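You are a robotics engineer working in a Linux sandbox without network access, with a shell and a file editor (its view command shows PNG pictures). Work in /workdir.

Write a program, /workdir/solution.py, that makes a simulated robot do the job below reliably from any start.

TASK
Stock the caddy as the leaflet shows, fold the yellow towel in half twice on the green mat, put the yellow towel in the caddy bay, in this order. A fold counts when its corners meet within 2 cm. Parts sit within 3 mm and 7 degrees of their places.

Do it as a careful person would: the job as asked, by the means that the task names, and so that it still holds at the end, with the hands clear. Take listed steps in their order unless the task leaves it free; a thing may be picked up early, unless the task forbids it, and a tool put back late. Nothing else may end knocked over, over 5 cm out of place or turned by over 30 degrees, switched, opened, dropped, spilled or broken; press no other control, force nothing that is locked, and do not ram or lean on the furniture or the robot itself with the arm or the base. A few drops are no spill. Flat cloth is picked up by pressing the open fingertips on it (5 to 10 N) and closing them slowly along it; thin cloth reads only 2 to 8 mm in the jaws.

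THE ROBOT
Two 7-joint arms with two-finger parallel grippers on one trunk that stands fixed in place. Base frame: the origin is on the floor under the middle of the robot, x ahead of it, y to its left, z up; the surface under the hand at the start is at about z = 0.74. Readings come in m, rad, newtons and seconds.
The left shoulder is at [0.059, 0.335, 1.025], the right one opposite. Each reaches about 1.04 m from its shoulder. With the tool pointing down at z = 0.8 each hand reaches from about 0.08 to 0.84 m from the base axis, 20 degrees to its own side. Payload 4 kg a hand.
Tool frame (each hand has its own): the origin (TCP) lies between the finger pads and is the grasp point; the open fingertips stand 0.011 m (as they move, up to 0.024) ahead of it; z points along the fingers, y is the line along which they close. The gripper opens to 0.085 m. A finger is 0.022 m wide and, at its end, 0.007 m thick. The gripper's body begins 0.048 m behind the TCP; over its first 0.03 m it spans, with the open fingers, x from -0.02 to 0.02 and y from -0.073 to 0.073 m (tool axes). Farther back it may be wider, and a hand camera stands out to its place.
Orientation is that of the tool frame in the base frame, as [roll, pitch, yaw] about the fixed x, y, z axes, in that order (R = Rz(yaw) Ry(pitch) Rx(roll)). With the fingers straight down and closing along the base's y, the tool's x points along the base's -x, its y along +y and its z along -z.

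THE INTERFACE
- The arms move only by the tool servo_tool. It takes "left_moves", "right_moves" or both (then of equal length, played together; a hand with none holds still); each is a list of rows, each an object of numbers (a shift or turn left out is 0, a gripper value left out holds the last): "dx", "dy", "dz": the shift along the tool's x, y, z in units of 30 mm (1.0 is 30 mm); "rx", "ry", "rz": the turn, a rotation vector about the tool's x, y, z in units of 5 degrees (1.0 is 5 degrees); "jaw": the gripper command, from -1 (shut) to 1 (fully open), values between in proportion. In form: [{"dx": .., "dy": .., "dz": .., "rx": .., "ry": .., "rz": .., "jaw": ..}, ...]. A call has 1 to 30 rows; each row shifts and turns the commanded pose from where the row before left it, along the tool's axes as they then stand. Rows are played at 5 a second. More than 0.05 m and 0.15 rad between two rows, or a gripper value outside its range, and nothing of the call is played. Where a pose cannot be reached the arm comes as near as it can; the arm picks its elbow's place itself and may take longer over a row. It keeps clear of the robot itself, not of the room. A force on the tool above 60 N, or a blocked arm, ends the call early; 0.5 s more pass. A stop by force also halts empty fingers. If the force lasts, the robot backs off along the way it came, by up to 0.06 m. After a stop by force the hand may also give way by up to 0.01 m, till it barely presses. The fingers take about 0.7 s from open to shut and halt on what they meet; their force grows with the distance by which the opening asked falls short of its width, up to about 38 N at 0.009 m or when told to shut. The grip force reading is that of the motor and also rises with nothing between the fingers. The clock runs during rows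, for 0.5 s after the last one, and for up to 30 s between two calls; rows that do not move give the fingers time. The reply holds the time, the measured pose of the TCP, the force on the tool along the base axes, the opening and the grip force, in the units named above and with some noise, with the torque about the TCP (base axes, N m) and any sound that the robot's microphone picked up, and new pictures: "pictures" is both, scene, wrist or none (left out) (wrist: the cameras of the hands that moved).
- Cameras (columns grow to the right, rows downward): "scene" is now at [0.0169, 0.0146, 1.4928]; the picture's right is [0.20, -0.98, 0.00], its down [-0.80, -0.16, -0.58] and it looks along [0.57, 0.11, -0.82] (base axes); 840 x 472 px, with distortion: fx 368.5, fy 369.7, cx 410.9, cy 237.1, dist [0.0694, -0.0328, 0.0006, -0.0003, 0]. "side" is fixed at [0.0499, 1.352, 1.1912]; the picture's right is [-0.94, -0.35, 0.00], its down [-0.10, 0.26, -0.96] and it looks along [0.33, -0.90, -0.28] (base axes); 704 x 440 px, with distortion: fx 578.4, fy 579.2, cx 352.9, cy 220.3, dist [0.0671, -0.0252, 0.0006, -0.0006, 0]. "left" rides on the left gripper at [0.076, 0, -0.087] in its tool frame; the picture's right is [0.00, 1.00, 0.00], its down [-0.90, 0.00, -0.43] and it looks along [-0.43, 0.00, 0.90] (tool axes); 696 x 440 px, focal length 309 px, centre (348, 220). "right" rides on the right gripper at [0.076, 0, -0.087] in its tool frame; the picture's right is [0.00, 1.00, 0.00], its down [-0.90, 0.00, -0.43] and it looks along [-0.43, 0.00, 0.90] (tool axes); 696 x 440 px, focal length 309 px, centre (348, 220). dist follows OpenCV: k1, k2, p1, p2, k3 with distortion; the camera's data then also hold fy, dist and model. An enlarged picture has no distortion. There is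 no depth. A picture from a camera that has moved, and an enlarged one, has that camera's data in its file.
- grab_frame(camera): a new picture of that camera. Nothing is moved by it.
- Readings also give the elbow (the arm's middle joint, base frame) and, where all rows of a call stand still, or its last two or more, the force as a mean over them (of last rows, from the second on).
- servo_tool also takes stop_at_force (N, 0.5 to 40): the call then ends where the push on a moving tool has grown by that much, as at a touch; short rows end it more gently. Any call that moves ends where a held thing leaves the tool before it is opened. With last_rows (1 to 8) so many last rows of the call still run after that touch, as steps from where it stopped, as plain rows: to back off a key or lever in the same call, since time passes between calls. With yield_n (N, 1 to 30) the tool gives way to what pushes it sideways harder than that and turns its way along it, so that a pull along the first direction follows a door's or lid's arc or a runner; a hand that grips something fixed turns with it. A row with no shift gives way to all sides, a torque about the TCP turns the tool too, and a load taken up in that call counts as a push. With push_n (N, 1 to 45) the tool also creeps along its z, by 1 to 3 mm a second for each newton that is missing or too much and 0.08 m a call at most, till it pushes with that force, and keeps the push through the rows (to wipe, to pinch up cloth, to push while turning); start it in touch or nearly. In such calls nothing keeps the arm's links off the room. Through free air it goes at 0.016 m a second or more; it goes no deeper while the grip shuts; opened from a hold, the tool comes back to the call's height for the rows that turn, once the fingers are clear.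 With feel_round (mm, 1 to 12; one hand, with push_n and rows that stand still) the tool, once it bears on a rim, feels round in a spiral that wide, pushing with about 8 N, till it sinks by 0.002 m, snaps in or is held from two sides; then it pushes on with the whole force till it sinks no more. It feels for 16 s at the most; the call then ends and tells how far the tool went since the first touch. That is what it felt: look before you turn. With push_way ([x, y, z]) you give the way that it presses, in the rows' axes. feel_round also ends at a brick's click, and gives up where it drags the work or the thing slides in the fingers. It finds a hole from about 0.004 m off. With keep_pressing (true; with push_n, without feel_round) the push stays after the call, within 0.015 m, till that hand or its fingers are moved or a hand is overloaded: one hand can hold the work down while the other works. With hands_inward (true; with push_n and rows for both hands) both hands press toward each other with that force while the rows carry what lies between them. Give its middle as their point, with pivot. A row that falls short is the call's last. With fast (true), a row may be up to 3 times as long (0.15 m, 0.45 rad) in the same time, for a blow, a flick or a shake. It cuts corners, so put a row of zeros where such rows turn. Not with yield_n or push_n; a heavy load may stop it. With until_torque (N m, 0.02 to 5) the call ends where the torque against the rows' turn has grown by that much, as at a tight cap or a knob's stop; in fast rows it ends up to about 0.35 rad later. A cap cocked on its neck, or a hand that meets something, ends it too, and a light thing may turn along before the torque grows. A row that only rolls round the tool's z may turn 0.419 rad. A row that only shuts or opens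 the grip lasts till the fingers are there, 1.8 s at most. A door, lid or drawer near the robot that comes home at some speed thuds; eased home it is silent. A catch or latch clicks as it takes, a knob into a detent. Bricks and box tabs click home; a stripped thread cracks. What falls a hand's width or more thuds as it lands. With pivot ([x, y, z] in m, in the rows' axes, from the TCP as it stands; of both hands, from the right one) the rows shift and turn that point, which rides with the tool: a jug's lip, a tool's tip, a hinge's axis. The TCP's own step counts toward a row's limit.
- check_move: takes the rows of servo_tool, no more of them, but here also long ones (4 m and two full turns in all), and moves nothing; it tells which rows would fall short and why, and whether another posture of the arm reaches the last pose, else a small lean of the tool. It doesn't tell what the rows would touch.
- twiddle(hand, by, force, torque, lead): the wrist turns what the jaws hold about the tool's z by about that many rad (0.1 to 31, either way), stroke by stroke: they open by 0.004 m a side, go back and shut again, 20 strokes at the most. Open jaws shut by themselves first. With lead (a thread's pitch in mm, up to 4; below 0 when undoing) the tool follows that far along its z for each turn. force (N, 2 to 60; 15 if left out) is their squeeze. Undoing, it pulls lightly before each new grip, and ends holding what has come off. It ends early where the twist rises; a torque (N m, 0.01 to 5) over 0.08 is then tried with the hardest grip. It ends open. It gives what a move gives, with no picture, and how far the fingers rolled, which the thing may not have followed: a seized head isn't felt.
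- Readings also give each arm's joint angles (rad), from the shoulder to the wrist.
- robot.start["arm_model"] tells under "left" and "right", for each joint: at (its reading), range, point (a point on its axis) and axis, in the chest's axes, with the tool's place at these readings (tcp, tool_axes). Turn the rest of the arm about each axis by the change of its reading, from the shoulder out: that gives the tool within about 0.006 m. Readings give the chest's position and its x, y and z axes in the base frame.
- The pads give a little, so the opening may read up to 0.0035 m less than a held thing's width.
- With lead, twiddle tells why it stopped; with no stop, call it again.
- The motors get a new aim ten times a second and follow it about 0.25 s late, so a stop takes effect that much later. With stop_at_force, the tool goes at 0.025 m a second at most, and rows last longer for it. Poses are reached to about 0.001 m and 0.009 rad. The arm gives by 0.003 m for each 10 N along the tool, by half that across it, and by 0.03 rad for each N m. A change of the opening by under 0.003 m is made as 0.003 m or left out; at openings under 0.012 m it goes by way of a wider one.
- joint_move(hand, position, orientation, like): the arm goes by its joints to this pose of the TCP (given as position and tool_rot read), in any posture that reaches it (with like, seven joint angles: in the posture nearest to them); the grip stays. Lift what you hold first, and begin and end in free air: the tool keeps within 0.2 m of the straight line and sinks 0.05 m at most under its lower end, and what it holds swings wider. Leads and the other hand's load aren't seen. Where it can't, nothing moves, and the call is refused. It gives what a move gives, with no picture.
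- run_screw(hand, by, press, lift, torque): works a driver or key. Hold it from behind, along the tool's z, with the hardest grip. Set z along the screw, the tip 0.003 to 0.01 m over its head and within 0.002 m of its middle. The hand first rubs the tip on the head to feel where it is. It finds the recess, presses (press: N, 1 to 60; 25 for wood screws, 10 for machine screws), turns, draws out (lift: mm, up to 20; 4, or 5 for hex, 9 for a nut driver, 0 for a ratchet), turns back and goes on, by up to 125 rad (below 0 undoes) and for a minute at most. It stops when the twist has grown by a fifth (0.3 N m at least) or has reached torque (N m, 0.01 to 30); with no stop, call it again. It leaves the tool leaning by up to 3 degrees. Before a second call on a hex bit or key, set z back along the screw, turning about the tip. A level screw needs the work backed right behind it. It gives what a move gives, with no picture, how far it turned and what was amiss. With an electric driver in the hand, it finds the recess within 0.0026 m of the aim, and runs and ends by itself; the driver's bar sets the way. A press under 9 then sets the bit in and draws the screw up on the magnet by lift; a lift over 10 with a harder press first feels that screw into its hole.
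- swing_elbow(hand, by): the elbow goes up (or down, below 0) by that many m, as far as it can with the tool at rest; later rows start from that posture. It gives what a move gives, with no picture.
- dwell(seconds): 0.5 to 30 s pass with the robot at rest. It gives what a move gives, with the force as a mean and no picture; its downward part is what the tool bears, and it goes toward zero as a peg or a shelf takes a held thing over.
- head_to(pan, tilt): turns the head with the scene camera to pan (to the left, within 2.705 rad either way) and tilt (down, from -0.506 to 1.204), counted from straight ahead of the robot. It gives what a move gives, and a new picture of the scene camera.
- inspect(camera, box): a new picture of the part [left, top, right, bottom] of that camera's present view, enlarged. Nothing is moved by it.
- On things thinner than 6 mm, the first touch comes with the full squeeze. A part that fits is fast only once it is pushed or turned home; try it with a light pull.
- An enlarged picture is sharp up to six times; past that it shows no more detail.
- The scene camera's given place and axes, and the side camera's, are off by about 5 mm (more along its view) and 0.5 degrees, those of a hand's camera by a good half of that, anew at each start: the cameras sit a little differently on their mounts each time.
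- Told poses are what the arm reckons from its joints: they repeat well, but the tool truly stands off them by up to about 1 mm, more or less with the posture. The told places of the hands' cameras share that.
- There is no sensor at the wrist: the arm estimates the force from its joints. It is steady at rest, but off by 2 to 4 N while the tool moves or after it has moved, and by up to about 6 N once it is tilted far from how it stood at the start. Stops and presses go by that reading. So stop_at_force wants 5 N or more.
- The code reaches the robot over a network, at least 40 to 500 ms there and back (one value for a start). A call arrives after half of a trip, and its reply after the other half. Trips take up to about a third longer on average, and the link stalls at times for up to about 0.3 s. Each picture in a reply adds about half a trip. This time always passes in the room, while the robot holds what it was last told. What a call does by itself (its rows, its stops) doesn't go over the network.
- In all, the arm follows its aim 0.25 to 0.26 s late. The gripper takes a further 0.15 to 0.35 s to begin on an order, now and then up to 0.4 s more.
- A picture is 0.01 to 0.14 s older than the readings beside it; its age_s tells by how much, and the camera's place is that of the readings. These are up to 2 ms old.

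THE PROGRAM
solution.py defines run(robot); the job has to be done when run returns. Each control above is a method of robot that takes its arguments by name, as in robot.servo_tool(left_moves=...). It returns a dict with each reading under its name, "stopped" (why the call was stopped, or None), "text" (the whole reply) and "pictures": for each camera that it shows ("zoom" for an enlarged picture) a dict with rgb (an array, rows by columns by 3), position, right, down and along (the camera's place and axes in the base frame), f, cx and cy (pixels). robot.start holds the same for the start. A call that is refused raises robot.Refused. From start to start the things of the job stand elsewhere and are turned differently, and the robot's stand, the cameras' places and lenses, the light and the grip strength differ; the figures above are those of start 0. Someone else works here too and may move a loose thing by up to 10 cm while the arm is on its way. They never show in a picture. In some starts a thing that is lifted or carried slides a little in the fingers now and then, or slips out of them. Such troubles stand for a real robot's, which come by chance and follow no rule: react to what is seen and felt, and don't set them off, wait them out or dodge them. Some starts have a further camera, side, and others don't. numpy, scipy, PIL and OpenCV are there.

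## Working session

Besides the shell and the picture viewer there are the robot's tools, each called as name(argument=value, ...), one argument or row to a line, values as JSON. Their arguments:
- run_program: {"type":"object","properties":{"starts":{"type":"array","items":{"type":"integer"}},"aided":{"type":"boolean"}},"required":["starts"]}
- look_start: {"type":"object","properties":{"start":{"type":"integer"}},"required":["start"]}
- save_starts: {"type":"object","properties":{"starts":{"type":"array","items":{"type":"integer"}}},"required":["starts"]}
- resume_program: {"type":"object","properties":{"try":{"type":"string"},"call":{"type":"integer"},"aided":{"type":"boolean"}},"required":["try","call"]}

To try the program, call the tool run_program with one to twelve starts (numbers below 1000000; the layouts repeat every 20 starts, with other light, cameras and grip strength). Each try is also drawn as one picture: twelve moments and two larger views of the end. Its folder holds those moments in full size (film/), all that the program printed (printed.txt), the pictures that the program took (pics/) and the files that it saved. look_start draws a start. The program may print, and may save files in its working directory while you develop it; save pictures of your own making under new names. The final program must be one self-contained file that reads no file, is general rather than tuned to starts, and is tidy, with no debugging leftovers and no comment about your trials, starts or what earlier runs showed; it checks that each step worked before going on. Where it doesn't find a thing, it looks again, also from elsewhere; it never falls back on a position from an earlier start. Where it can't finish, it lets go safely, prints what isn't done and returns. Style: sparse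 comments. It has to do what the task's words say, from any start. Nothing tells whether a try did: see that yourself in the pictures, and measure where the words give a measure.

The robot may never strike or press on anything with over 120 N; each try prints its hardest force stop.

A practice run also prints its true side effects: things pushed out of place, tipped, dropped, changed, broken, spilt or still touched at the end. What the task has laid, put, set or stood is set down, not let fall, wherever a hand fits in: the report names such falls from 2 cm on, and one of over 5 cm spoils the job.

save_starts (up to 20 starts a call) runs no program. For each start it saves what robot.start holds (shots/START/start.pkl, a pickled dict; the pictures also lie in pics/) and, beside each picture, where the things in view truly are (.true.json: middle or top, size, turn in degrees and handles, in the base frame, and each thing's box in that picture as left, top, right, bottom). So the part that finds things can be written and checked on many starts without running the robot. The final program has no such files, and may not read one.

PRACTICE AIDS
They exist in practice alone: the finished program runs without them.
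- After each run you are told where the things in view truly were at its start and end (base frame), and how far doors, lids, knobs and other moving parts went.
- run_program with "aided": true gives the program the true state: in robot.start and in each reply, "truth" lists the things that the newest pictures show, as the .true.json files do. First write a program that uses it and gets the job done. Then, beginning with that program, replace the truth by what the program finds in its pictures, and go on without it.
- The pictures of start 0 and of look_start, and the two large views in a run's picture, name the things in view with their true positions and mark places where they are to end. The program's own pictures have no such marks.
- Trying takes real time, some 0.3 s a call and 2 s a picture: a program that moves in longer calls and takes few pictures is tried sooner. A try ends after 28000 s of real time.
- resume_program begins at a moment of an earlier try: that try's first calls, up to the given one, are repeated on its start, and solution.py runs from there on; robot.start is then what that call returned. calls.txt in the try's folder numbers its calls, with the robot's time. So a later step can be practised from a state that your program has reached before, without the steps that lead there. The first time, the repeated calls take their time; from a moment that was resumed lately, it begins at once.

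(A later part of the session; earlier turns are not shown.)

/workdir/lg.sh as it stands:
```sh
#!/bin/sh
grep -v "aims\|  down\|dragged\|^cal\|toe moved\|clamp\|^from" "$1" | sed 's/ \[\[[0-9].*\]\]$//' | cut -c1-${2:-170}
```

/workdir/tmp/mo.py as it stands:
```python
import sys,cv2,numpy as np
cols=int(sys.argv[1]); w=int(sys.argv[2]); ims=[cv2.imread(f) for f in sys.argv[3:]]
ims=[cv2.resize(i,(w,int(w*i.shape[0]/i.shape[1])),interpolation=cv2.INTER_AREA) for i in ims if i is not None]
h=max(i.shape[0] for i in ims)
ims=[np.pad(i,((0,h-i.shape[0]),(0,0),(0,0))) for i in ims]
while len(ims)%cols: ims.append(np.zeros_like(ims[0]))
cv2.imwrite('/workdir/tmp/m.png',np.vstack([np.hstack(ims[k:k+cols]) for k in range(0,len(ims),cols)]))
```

resume_program(
  try="084_start7",
  call=90,
  aided=true,
)

```text
start 7: the program ran to its end; ended at 295 s after 64 calls; force stops 0; side effects: none; picture: runs/089_start7/film.png
truly, at the start (base frame, m): mix oil bottle middle [0.442, -0.335, 0.789], turned -63.0 degrees; mix oil bottle middle [0.577, -0.186, 0.789], turned -117.0 degrees; fuel stabilizer bottle middle [0.526, -0.339, 0.796], turned -91.0 degrees; grease jar middle [0.51, -0.231, 0.769], turned -170.0 degrees; plug socket middle [0.308, -0.17, 0.771], turned 0.0 degrees; long spark plug middle [0.36, -0.182, 0.787], turned 0.0 degrees; long spark plug middle [0.36, -0.23, 0.787], turned 0.0 degrees; tire gauge middle [0.36, -0.278, 0.808], turned 0.0 degrees; yellow towel middle [0.529, 0.277, 0.76], its own corners [[0.533, 0.291, 0.743], [0.453, 0.226, 0.746], [0.455, 0.21, 0.757], [0.662, 0.313, 0.744]], 28% lying open; green mat top [0.5, 0.335, 0.742], turned -90.0 degrees; caddy bay top [0.419, -0.01, 0.744], turned -90.0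 degrees; tractor caddy middle [0.475, -0.01, 0.757], turned -90.0 degrees; leaflet middle [0.828, -0.079, 0.873], turned -98.0 degrees
truly, at the end (base frame, m): mix oil bottle middle [0.442, -0.335, 0.789], turned -63.0 degrees; mix oil bottle middle [0.577, -0.186, 0.789], turned -117.0 degrees; fuel stabilizer bottle middle [0.526, -0.339, 0.796], turned -91.0 degrees; grease jar middle [0.51, -0.231, 0.769], turned -170.0 degrees; plug socket middle [0.308, -0.17, 0.771], turned 0.0 degrees; long spark plug middle [0.36, -0.182, 0.787], turned 0.0 degrees; long spark plug middle [0.36, -0.23, 0.787], turned 0.0 degrees; tire gauge middle [0.36, -0.278, 0.808], turned 0.0 degrees; yellow towel middle [0.411, -0.011, 0.749], its own corners [[0.5, 0.048, 0.748], [0.48, 0.062, 0.747], [0.48, 0.064, 0.749], [0.487, 0.063, 0.755]], 27% lying open; green mat top [0.5, 0.335, 0.742], turned -90.0 degrees; caddy bay top [0.419, -0.01, 0.744], turned -90.0 degrees; tractor caddy middle [0.475, -0.01, 0.757], turned -90.0 degrees; leaflet middle [0.828, -0.079, 0.873], turned -98.0 degrees
```

```bash
cd /workdir && ./lg.sh runs/089_start7/log.txt; python3 tmp/mo.py 3 600 runs/089_start7/zh01_1*.jpg runs/089_start7/zh01_[23cd].jpg runs/089_start7/hang*.jpg runs/089_start7/it02.jpg
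```

```text
=== 1 203.9 folds 1 area 0.53 box [173, 306] short [6, 0, 0, 8] stray 6 0.51
   gaps now [((2, 1), [-2, 0, 1]), ((0, 3), [0, -5, 0])]
   strip [(3.68, -0.05), (3.68, -0.6)]
   edge -2 -3 4 1 [2.7 4.1 9.6]
   edge -2 -5 -5 1 [ 3.6  3.7 11.6]
   gaps drawn [((0, 3), [-3, 5, 1]), ((2, 1), [-4, 3, 2])]
   widths [0.0023, 0.0444]
   gaps back [((0, 3), [-1, 4, 1]), ((2, 1), [-4, 3, 2])]
   pinched line [0.0064]
   gaps both [((0, 3), [-1, 4, 1]), ((2, 1), [-6, 2, 2])]
   widths [0.0023, 0.0021]
   gaps hanging max 26 [(2, [0, 0, 34]), (3, [10, 3, 35]), (0, [10, 17, 36]), (1, [0, -7, 37])]
   gaps laid max 21 [(1, [0, 0, 3]), (2, [0, 3, 5]), (0, [16, 13, 8]), (3, [7, 17, 9])]
   gaps fold2 max 18 [(1, [0, 0, 2]), (2, [-1, 3, 4]), (0, [-4, 16, 8]), (3, [-2, 14, 8])]
=== 2 253.3 folds 2 area 0.28 box [160, 181] short [5, 17, 3, 2] stray 11 0.26
   gaps now max 18 [(1, [0, 0, 2]), (2, [-1, 3, 4]), (0, [-4, 16, 8]), (3, [-2, 14, 8])]
   square [160, 181] depth 2
   square top [-3, -1] tips 6 all 6 tip [-5, -4]
   rest [(4.8, 3.2, 4.2)]
   pinched [0.0071]
   pinched line [0.0028]
   gaps over max 21 [(1, [0, 0, 3]), (2, [2, -3, 3]), (0, [-12, 13, 6]), (3, [0, 3, 11])]
   gaps down max 25 [(1, [0, 0, 5]), (0, [-13, 19, 6]), (2, [3, 0, 7]), (3, [2, 6, 13])]
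   gaps in bay max 26 [(1, [0, 0, 5]), (0, [-14, 20, 6]), (2, [2, 0, 7]), (3, [1, 7, 13])]
   square [160, 178] depth 0
   square top [-14, -2] tips 24 all 24 tip [-4, -16]
```

View /workdir/tmp/m.png

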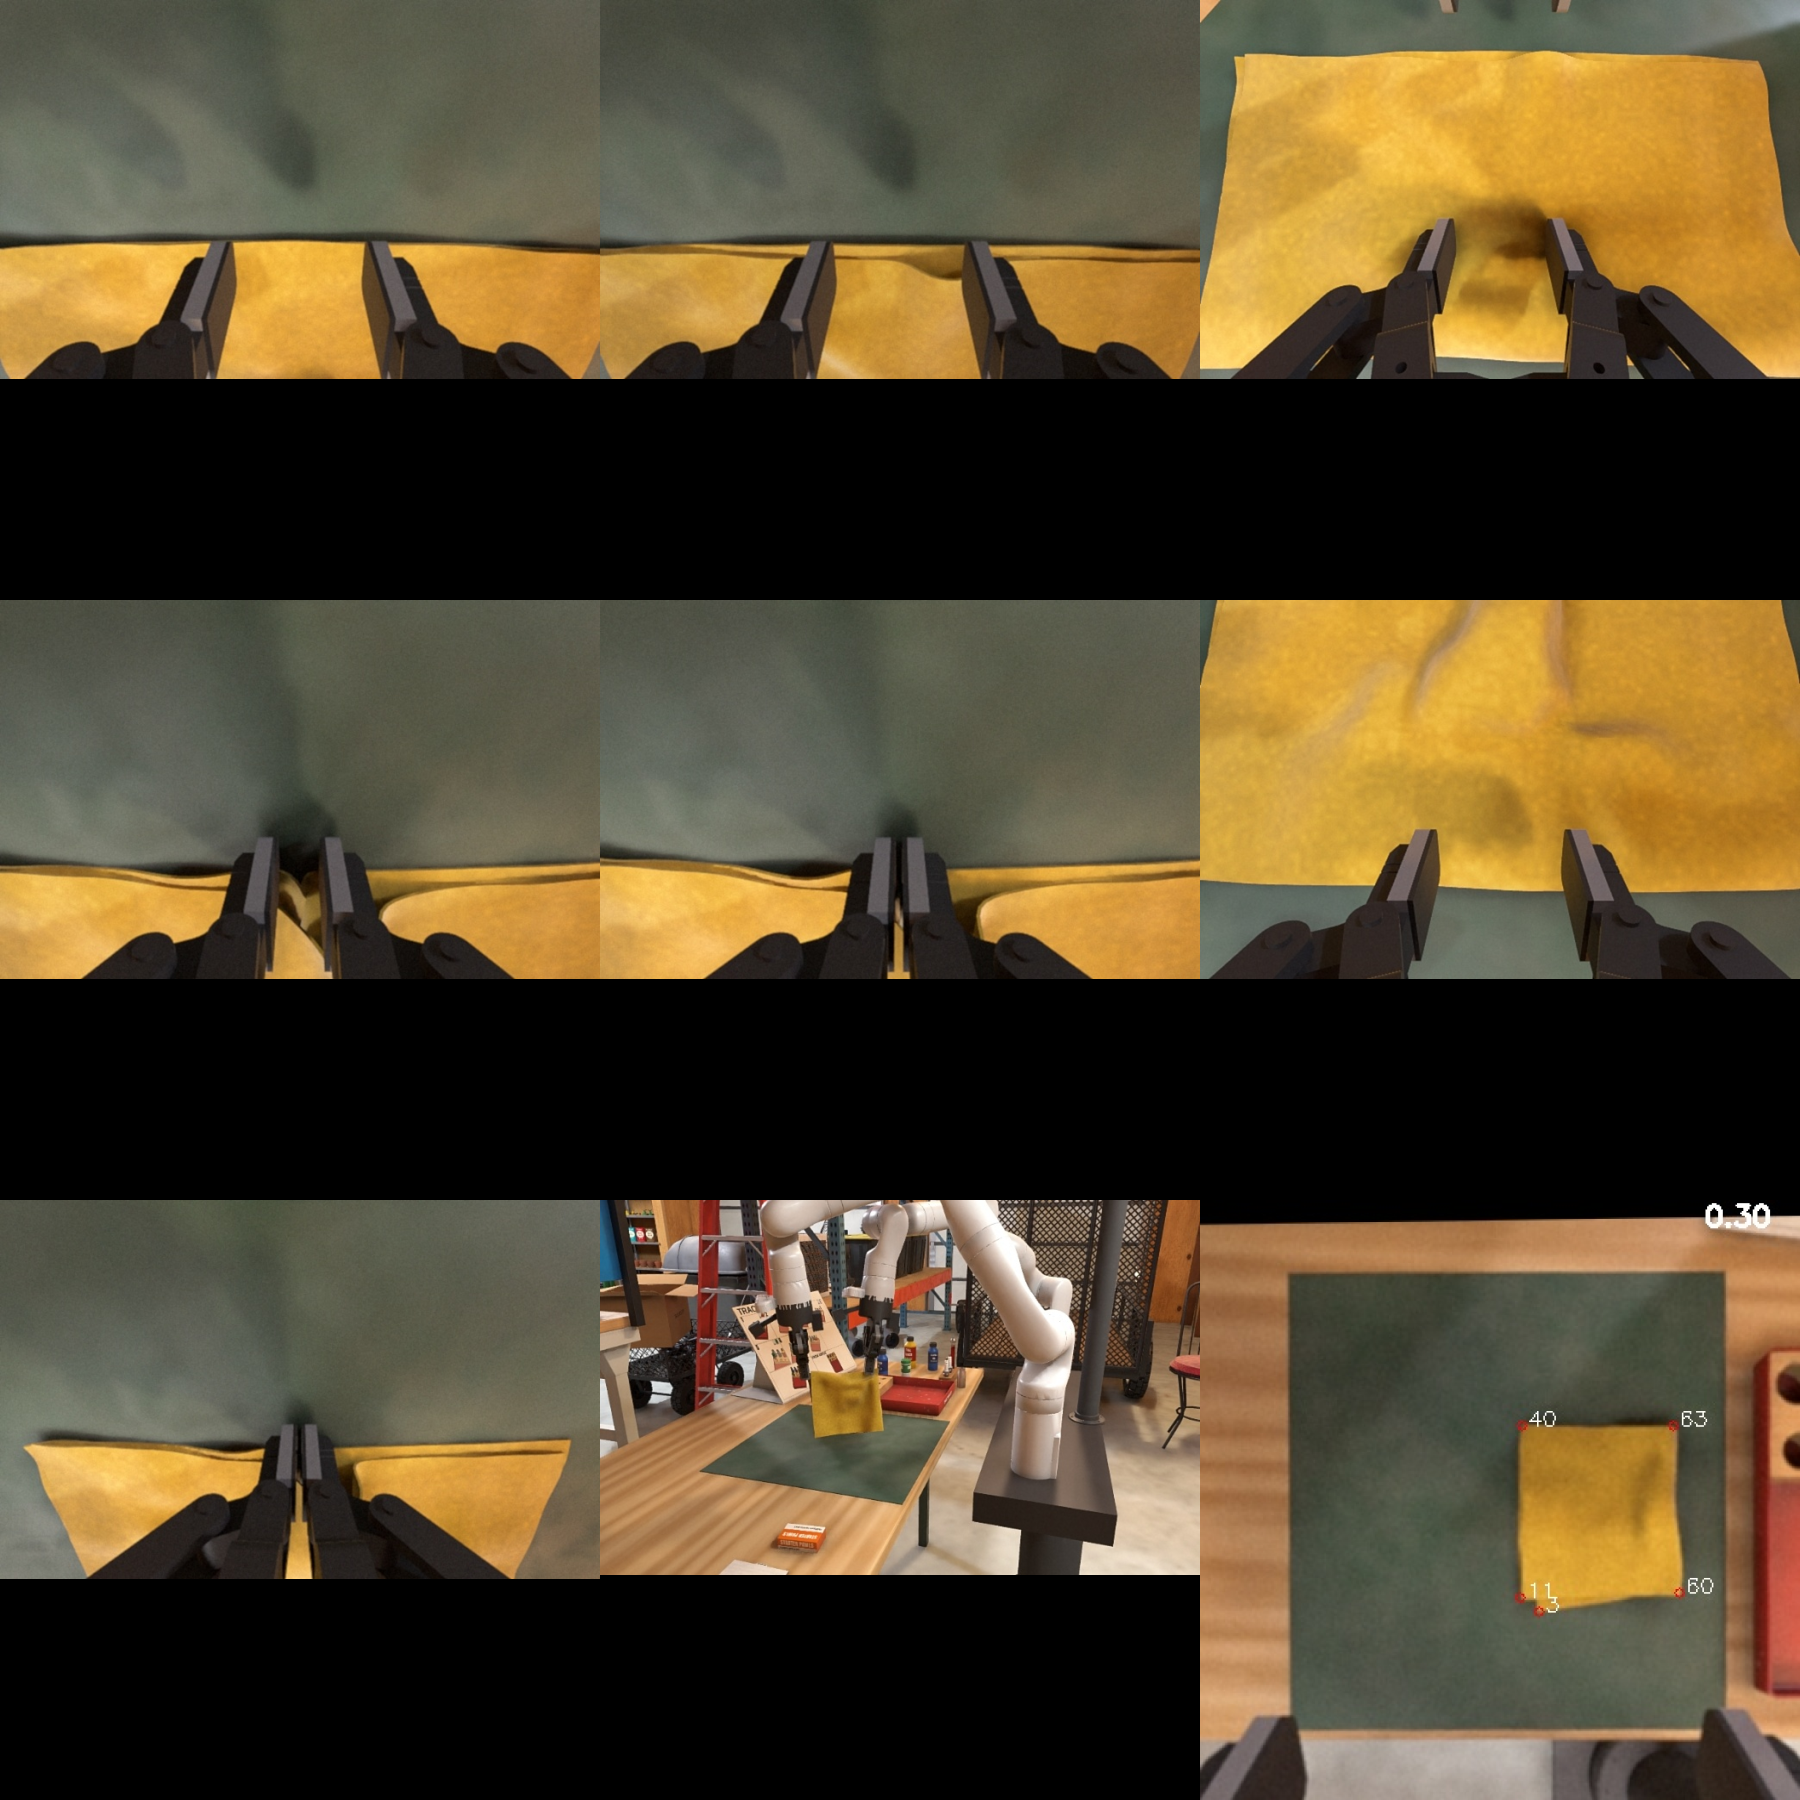

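```bash
cd /workdir && grep -E "clamp|toe" runs/089_start7/log.txt; cat lg.sh; python3 tmp/mo.py 3 600 runs/089_start7/zc02.jpg runs/089_start7/it90.jpg runs/089_start7/ly02_0*.jpg; grep -h -E "gaps (now max|clamped|over|down|in bay)" runs/076_start*/log.txt runs/078_start*/log.txt | grep -B1 -A3 clamped | cut -c1-130 | head -60
```

```text
   clamp [(3.21, 0.2), (-1.5, -0.45)]
   toe moved [3, -6]
   toe moved [6, -2]
   gaps clamped max 18 [(1, [0, 0, 2]), (2, [1, 2, 4]), (0, [-7, 16, 6]), (3, [-1, 12, 9])]
#!/bin/sh
grep -v "aims\|  down\|dragged\|^cal\|toe moved\|clamp\|^from" "$1" | sed 's/ \[\[[0-9].*\]\]$//' | cut -c1-${2:-170}
   gaps now max 18 [(1, [0, 0, 4]), (3, [-6, -14, 5]), (0, [4, 0, 7]), (2, [1, -3, 18])]
   gaps clamped max 17 [(1, [0, 0, 5]), (3, [-5, -13, 5]), (0, [4, 1, 7]), (2, [-3, 0, 13])]
   gaps over max 17 [(1, [0, 0, 4]), (3, [-5, -14, 5]), (0, [4, 0, 7]), (2, [-7, -3, 14])]
   gaps down max 23 [(3, [0, 0, 7]), (1, [5, 21, 9]), (0, [8, 21, 11]), (2, [-4, 14, 14])]
   gaps in bay max 23 [(3, [0, 0, 7]), (1, [5, 21, 9]), (0, [8, 21, 11]), (2, [-3, 13, 14])]
--
   gaps now max 16 [(1, [0, 0, 1]), (0, [5, 0, 5]), (3, [0, -1, 6]), (2, [-1, -2, 17])]
   gaps clamped max 18 [(1, [0, 0, 1]), (0, [5, -1, 6]), (3, [0, -2, 7]), (2, [-6, -1, 18])]
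   gaps over max 16 [(1, [0, 0, 1]), (0, [5, 0, 6]), (3, [-1, -3, 7]), (2, [-7, -1, 15])]
   gaps down max 21 [(1, [0, 0, 3]), (0, [4, -1, 10]), (3, [3, -11, 10]), (2, [-6, -10, 21])]
   gaps in bay max 22 [(1, [0, 0, 3]), (0, [5, -1, 10]), (3, [4, -11, 10]), (2, [-5, -10, 22])]
--
   gaps now max 19 [(2, [0, 0, 1]), (3, [6, -3, 4]), (0, [1, -2, 6]), (1, [-1, -9, 18])]
   gaps clamped max 18 [(2, [0, 0, 1]), (3, [6, -3, 4]), (0, [1, -1, 6]), (1, [-8, -2, 15])]
   gaps over max 15 [(2, [0, 0, 1]), (3, [2, 1, 3]), (0, [-4, 2, 4]), (1, [-10, 0, 12])]
   gaps down max 20 [(2, [0, 0, 3]), (3, [1, 0, 6]), (0, [-1, 1, 7]), (1, [-12, -2, 19])]
   gaps in bay max 20 [(2, [0, 0, 3]), (3, [2, 0, 6]), (0, [-1, 1, 7]), (1, [-11, -2, 19])]
--
   gaps now max 32 [(1, [0, 0, 1]), (0, [23, 0, 4]), (3, [19, -14, 9]), (2, [28, -11, 11])]
   gaps clamped max 25 [(1, [0, 0, 1]), (0, [23, -1, 4]), (3, [18, -14, 10]), (2, [18, -6, 12])]
   gaps over max 21 [(1, [0, 0, 1]), (0, [19, 0, 3]), (3, [13, -13, 11]), (2, [9, -2, 14])]
   gaps down max 25 [(1, [0, 0, 3]), (0, [17, 0, 13]), (3, [15, -16, 15]), (2, [9, -9, 18])]
   gaps in bay max 25 [(1, [0, 0, 3]), (0, [18, 0, 12]), (3, [16, -16, 14]), (2, [11, -8, 18])]
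```

View /workdir/tmp/m.png

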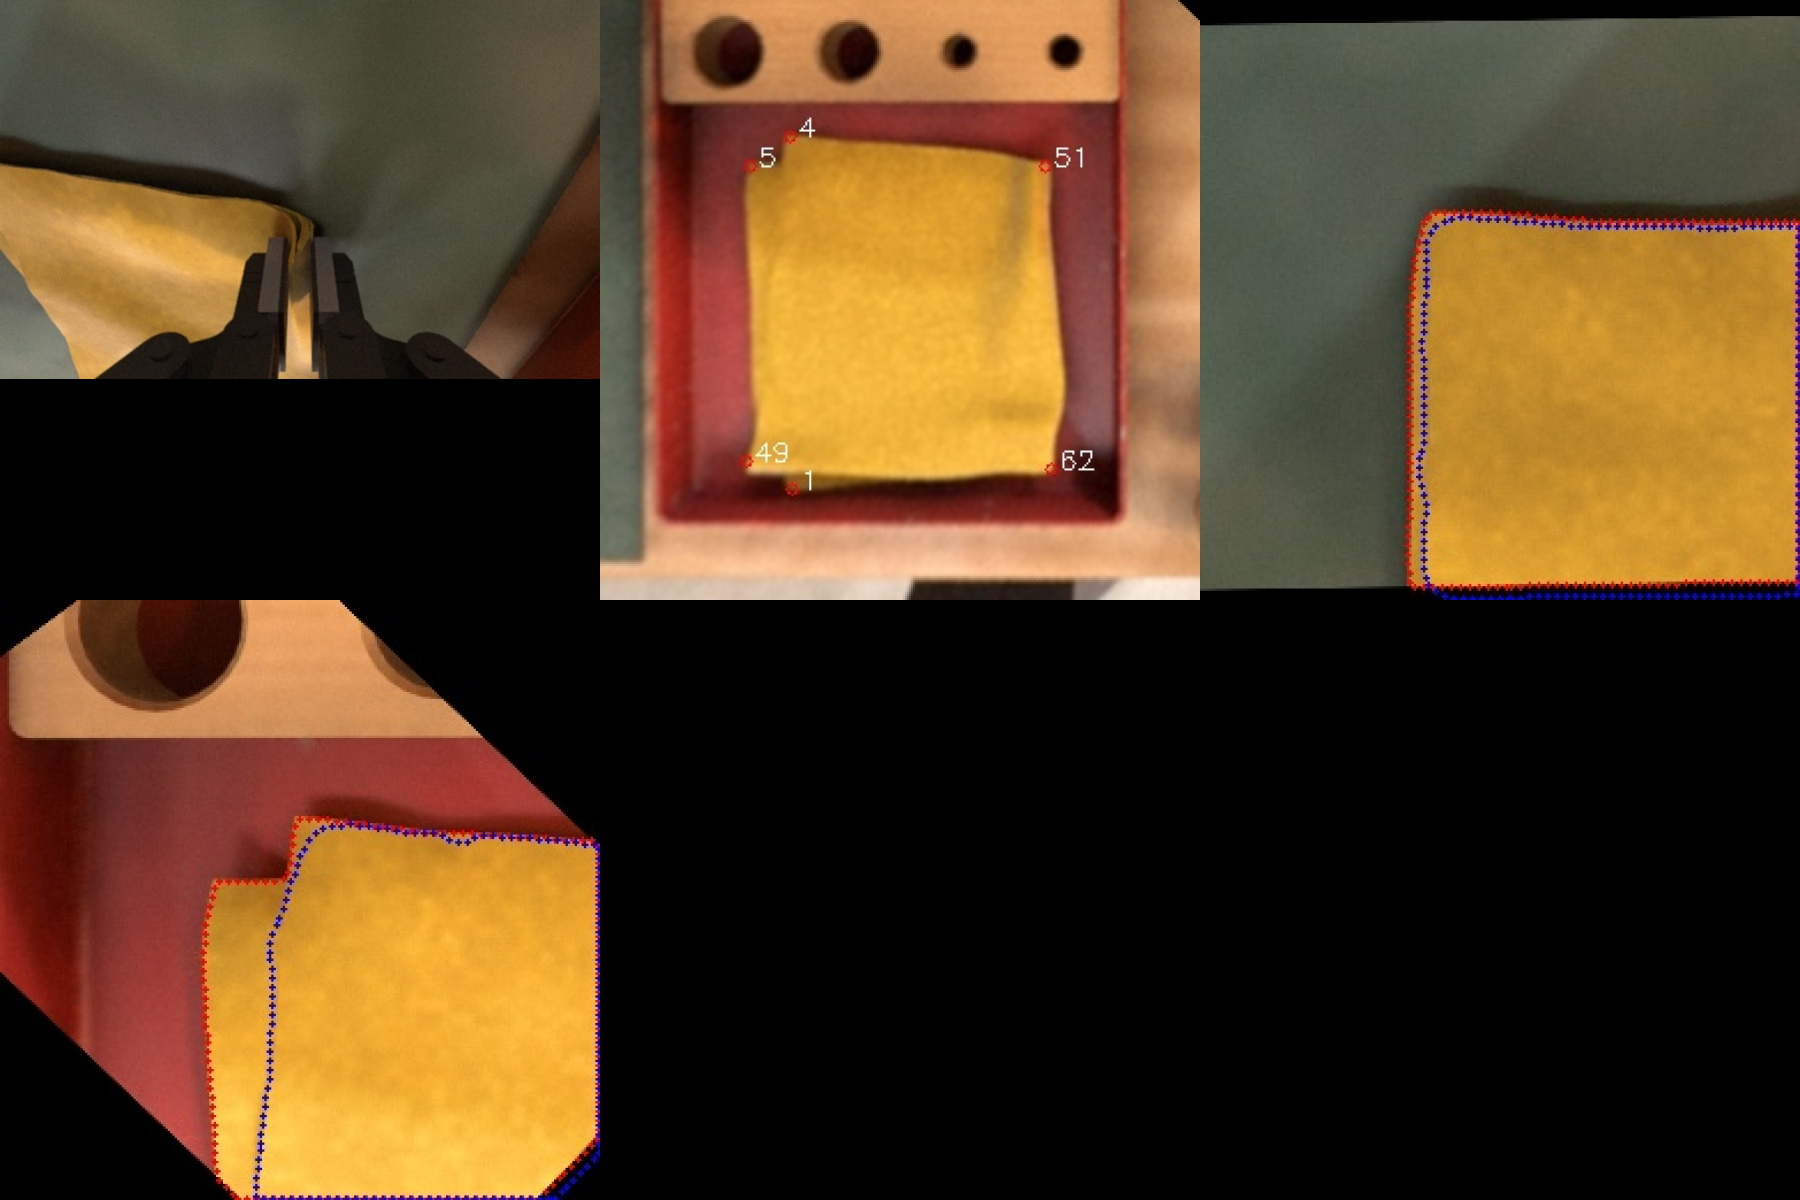

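```bash
cd /workdir && grep -E "aims|down" runs/089_start7/log.txt | cut -c1-260; grep -n "push_way" src/*.py | head -3; cat src/cloth.py
```

```text
   aims {'left': [(149, 11), (-148, 16), (-146, 15), (152, 16)], 'right': [(148, -98), (-148, -93), (-147, -94), (151, -93)]} [(3.68, -0.05), (3.68, -0.6)]
   down [2.1] [7.1] [-0.05]
   down [7.5] [7.9] [-0.6]
   down [6.9] [5.7] [-0.45]
   gaps down max 25 [(1, [0, 0, 5]), (0, [-13, 19, 6]), (2, [3, 0, 7]), (3, [2, 6, 13])]
src/shop.py:181:                self.play({"right": [{"jaw": -1}] * 3}, push_n=8, feel_round=5, push_way=(R.T @ -UP).tolist())


MAT_HALF = np.array([0.22, 0.21])
SIDES = np.array([0.298, 0.326])
AREA = 0.295 * 0.32


def left_of(v):
    return np.array([-v[1], v[0]])


def find_mat(view):
    """The middle of the green mat, and how well it matches."""
    plan = Plan((0.55, 0.2), 0.55, 0.004, MAT)
    rg, _, light = chroma(view.sample(plan.points), 0.6)
    green = np.clip((0.1 - rg) / 0.08, 0, 1) * (light > 15)
    offset = np.abs(Plan((0, 0), 0.26, plan.step, 0).points[..., :2]) - MAT_HALF
    inner, outer = ((offset.max(-1) // 0.03 == k).astype(np.float32) for k in (-1, 0))
    score = cv2.filter2D(green, -1, inner / inner.sum() - outer / outer.sum(), borderType=cv2.BORDER_CONSTANT)
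    return plan.points.reshape(-1, 3)[score.argmax(), :2], float(score.max())


def mat_colour(view, mat, like=None):
    """The mat's colour in this picture; like is its colour in a picture that showed all of it."""
    rg, gb, light = chroma(view.sample(Plan(mat, 0.19, 0.004, MAT).points), 0.5)
    seen = np.stack([rg, gb], -1)[light > 15]
    green = seen[seen[:, 0] < np.percentile(seen[:, 0], 10) + 0.06] if like is None else seen[(np.abs(seen - like) < (0.13, 0.25)).all(1)]
    return np.median(green, 0) if like is None or len(green) > 100 else like


def yellow(view, plan, mat, green):
    rgb = view.sample(plan.points)
    rg, gb, _ = chroma(rgb)
    rg, gb = rg - green[0], gb - green[1]
    on_mat = (np.abs(plan.points[..., :2] - mat) < MAT_HALF - 0.015).all(-1)
    mask = (gb > 0.42) & (rg > 0.12) & (rg < 0.65) | on_mat & (rg > 0.18) & (gb > 0.15)
    # The towel's shadow has its hue too, but little of its glow.
    glow = cv2.GaussianBlur(rgb[..., 0].astype(np.float32) - rgb[..., 2], (0, 0), 1.0)
    mask &= glow > 0.25 * np.median(glow[mask]) if mask.any() else False
    return ndimage.binary_fill_holes(largest(closed(opened(mask, 2), 2)))


def seams(rgb):
    """How strongly a thin line or a sharp step shows at each pixel."""
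    light = np.log(rgb[..., :2].astype(np.float32).mean(-1) + 8)
    grid, best = np.mgrid[-14:15, -14:15].T, 0
    for angle in np.arange(16) * np.pi / 16:
        u, v = grid @ heading(angle) / 7, grid @ left_of(heading(angle)) / 1.4
        bell = np.exp(-(u * u + v * v) / 2)
        line, step = (cv2.filter2D(light, -1, k / np.abs(k).sum()) for k in (bell * (v * v - np.average(v * v, weights=bell)), bell * v))
        best = np.maximum(best, np.hypot(1.3 * line, 0.7 * step))
    return best


def top_layer(view, cloth):
    """The largest part of the cloth that no edge of a layer crosses."""
    strength = view.sample(cloth.plan.points, seams(view.rgb))
    strength /= np.median(strength[cloth.depth > min(0.004, cloth.depth.max() / 2)])
    labels, _ = ndimage.label(strength > 2)
    free = cloth.mask & ~np.isin(labels, labels[strength > 3.5])
    return Cloth(grown(largest(grown(free, -10)), 15), cloth.plan)


class Cloth:
    """The outline of a mask on a level plan, anticlockwise in steps of 2 mm."""

    def __init__(self, mask, plan):
        self.mask, self.plan = mask, plan
        self.area = self.mask.sum() * plan.step ** 2
        self.found = self.area > 0.0006
        if not self.found:
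            return
        self.depth = ndimage.distance_transform_edt(self.mask) * plan.step
        rim = ndimage.gaussian_filter1d(plan.xy(outline(self.mask)), 1.5, axis=0, mode="wrap")
        if np.sum(rim[:, 0] * np.roll(rim[:, 1], -1) - rim[:, 1] * np.roll(rim[:, 0], -1)) < 0:
            rim = rim[::-1]
        run = np.r_[0, np.cumsum(np.linalg.norm(np.diff(rim, axis=0), axis=1))]
        self.rim = np.c_[tuple(np.interp(np.arange(0, run[-1], 0.002), run, c) for c in rim.T)]
        self.centre = plan.points[self.mask][:, :2].mean(0)

    def inside(self, xy):
        c = self.plan.cell(xy)
        return ndimage.map_coordinates(self.depth, [c[..., 1], c[..., 0]], order=1)

    def bend(self, k):
        """The left turn of the outline at each point, between chords of k points."""
        a, b = self.rim - np.roll(self.rim, k, 0), np.roll(self.rim, -k, 0) - self.rim
        return np.arctan2(a[:, 0] * b[:, 1] - a[:, 1] * b[:, 0], (a * b).sum(1))

    def tips(self):
        """Points that stick out: index on the outline, and how much each is like a free corner."""
        near, mid, far = self.bend(6), self.bend(14), self.bend(30)
        both = near + mid
        peaks = np.flatnonzero((both == ndimage.maximum_filter1d(both, 21, mode="wrap")) & (both > 0.7))
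        odd = ((near - 1.4) ** 2 + (mid - 1.5) ** 2 + (far - 1.55) ** 2) / 0.35 ** 2
        return [(i, float(np.exp(-odd[i] / 2))) for i in peaks]

    def inward(self, i):
        n = len(self.rim)
        return left_of(unit(self.rim[(i + 14) % n] - self.rim[i - 14]))

    def stray(self, i, j):
        """How far the outline from i on to j strays from a straight line."""
        part = np.roll(self.rim, -i, 0)[:(j - i) % len(self.rim) + 1]
        return float(np.abs((part - part[0]) @ left_of(unit(part[-1] - part[0]))).max())

    def farthest(self, way, near=None, reach=1.0):
        """The point of the outline that lies farthest this way, within reach of near; None if there is none."""
        rim = self.rim[np.linalg.norm(self.rim - (self.centre if near is None else near), axis=1) < reach] if self.found else []
        return rim[np.argmax(rim @ way)] if len(rim) else None

    def edge_before(self, xy, inward):
        """Where a fingertip that slides inward through xy first meets the cloth."""
        along, aside = (self.rim - xy) @ inward, (self.rim - xy) @ left_of(inward)
        lane = (np.abs(aside) < 0.011) & (along > -0.04) & (along < 0.02)
        return xy + inward * (along[lane].min() if lane.any() else -0.008)

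    def foothold(self, corner, closing, w):
        """The point nearest to the corner at which both fingertips rest on cloth."""
        grid = corner + np.mgrid[-0.07:0.07:0.002, -0.07:0.07:0.002].reshape(2, -1).T
        tips = np.array([s * (w / 2 + 0.003) * closing + t * left_of(closing) for s in (-1, 1) for t in (-0.007, 0.007)])
        lack = np.maximum(0.003 - self.inside(grid[:, None] + tips), 0).sum(1)
        return grid[np.argmin(np.linalg.norm(grid - corner, axis=1) + 12 * lack)]

    def legs(self, i):
        """Where the straight stretches of the outline on both sides of point i end."""
        n = len(self.rim)
        reach = [max(k for k in range(5, min(155, n // 2), 5) if k == 5 or self.stray(*(i, (i + s * k) % n)[::s]) < 0.007) for s in (1, -1)]
        return (i + reach[0]) % n, (i - reach[1]) % n

    def quad(self):
        """The corners, anticlockwise, of the four straight lines along the middle parts of the outline's sides."""
        angle = np.radians(cv2.minAreaRect(self.rim.astype(np.float32))[2])
        ends = [np.argmax(self.rim @ heading(angle + np.pi / 4 + k * np.pi / 2)) for k in range(4)]
        lines = []
        for i, j in zip(np.roll(ends, 1), ends):
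            n = max((j - i) % len(self.rim), 5)
            vx, vy, x, y = cv2.fitLine(np.roll(self.rim, -i, 0)[n // 8:n - n // 8].astype(np.float32), cv2.DIST_L1, 0, 1e-4, 1e-4).ravel()
            lines.append(np.cross((x, y, 1), (x + vx, y + vy, 1)))
        corners = np.cross(lines, np.roll(lines, -1, 0))
        return corners[:, :2] / (corners[:, 2:] + 1e-12)

    def flaws(self):
        """How far the outline stays short of each of these corners, and how far it strays from the lines at most."""
        quad = self.quad()
        stray = max(abs(cv2.pointPolygonTest(quad.astype(np.float32), tuple(map(float, p)), True)) for p in self.rim)
        return np.linalg.norm(self.rim - quad[:, None], axis=-1).min(1), stray

    def reach(self, xy, way, lanes):
        """How far the cloth reaches this way from xy, as the median over lanes given by their shifts from xy."""
        found = []
        for shift in lanes:
            d = self.rim - xy - shift
            found += [(d @ way)[np.abs(d @ left_of(way)) < 0.002].max(initial=-1)]
        return float(np.median(found))

    def corner(self, xy, u, v):
        """Where the edges that face u and v meet, near xy."""
        inner = xy - 0.03 * (u + v)
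        return inner + sum(p * self.reach(inner, p, np.outer(np.linspace(-0.012, 0.012, 5), q)) for p, q in ((u, v), (v, u)))

    def box(self):
        """The sides of the smallest rectangle round it, short one first."""
        return np.sort(cv2.minAreaRect(self.rim.astype(np.float32))[1])

    def frame(self, way):
        """The corners of the flat towel's rectangle that fits the outline best; where it could slide, it overhangs toward way."""
        base, half, best = np.radians(cv2.minAreaRect(self.rim.astype(np.float32))[2]), SIDES / 2 + 0.001, (-np.inf,)
        for angle in base + np.radians(np.add.outer((0, 90), np.arange(-10, 10.1, 0.5)).ravel()):
            axes = np.array([heading(angle), left_of(heading(angle))])
            q = self.rim @ axes.T
            low, high = np.percentile(q, (5, 95), axis=0)
            for share in itertools.product((0, 0.5, 1), repeat=2):
                middle = low + half + np.array(share) * (high - low - 2 * half)
                off = (np.abs(q - middle) - half).max(1)
                score = np.mean(np.exp(-(off / 0.004) ** 2) - 30 * np.maximum(off - 0.003, 0)) + 0.1 * np.tanh((middle @ axes - self.centre) @ way / 0.008)
                if score > best[0]:
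                    best = score, (middle + half * [(1, 1), (-1, 1), (-1, -1), (1, -1)]) @ axes
        return best[1]

    def lacks(self, way):
        """For each corner of that rectangle: how far the outline stays short of it, where, and in which direction."""
        nearest = [(corner, self.rim[np.linalg.norm(self.rim - corner, axis=1).argmin()]) for corner in self.frame(way)]
        return [(norm(corner - xy) * (self.inside(corner[None])[0] < 0.001), xy, unit(corner - xy)) for corner, xy in nearest]

    def lane(self, xy, out):
        """Where a stroke that runs out near xy crosses the outline, moved aside until it starts well within the cloth."""
        for shift in sorted(np.arange(-0.03, 0.031, 0.002), key=abs):
            start = xy + shift * left_of(out) - 0.04 * out
            if self.inside(start - np.outer((0, 0.02), out)).min() > 0.016:
                return start + out * self.reach(start, out, np.outer(np.linspace(-0.004, 0.004, 3), left_of(out)))
```

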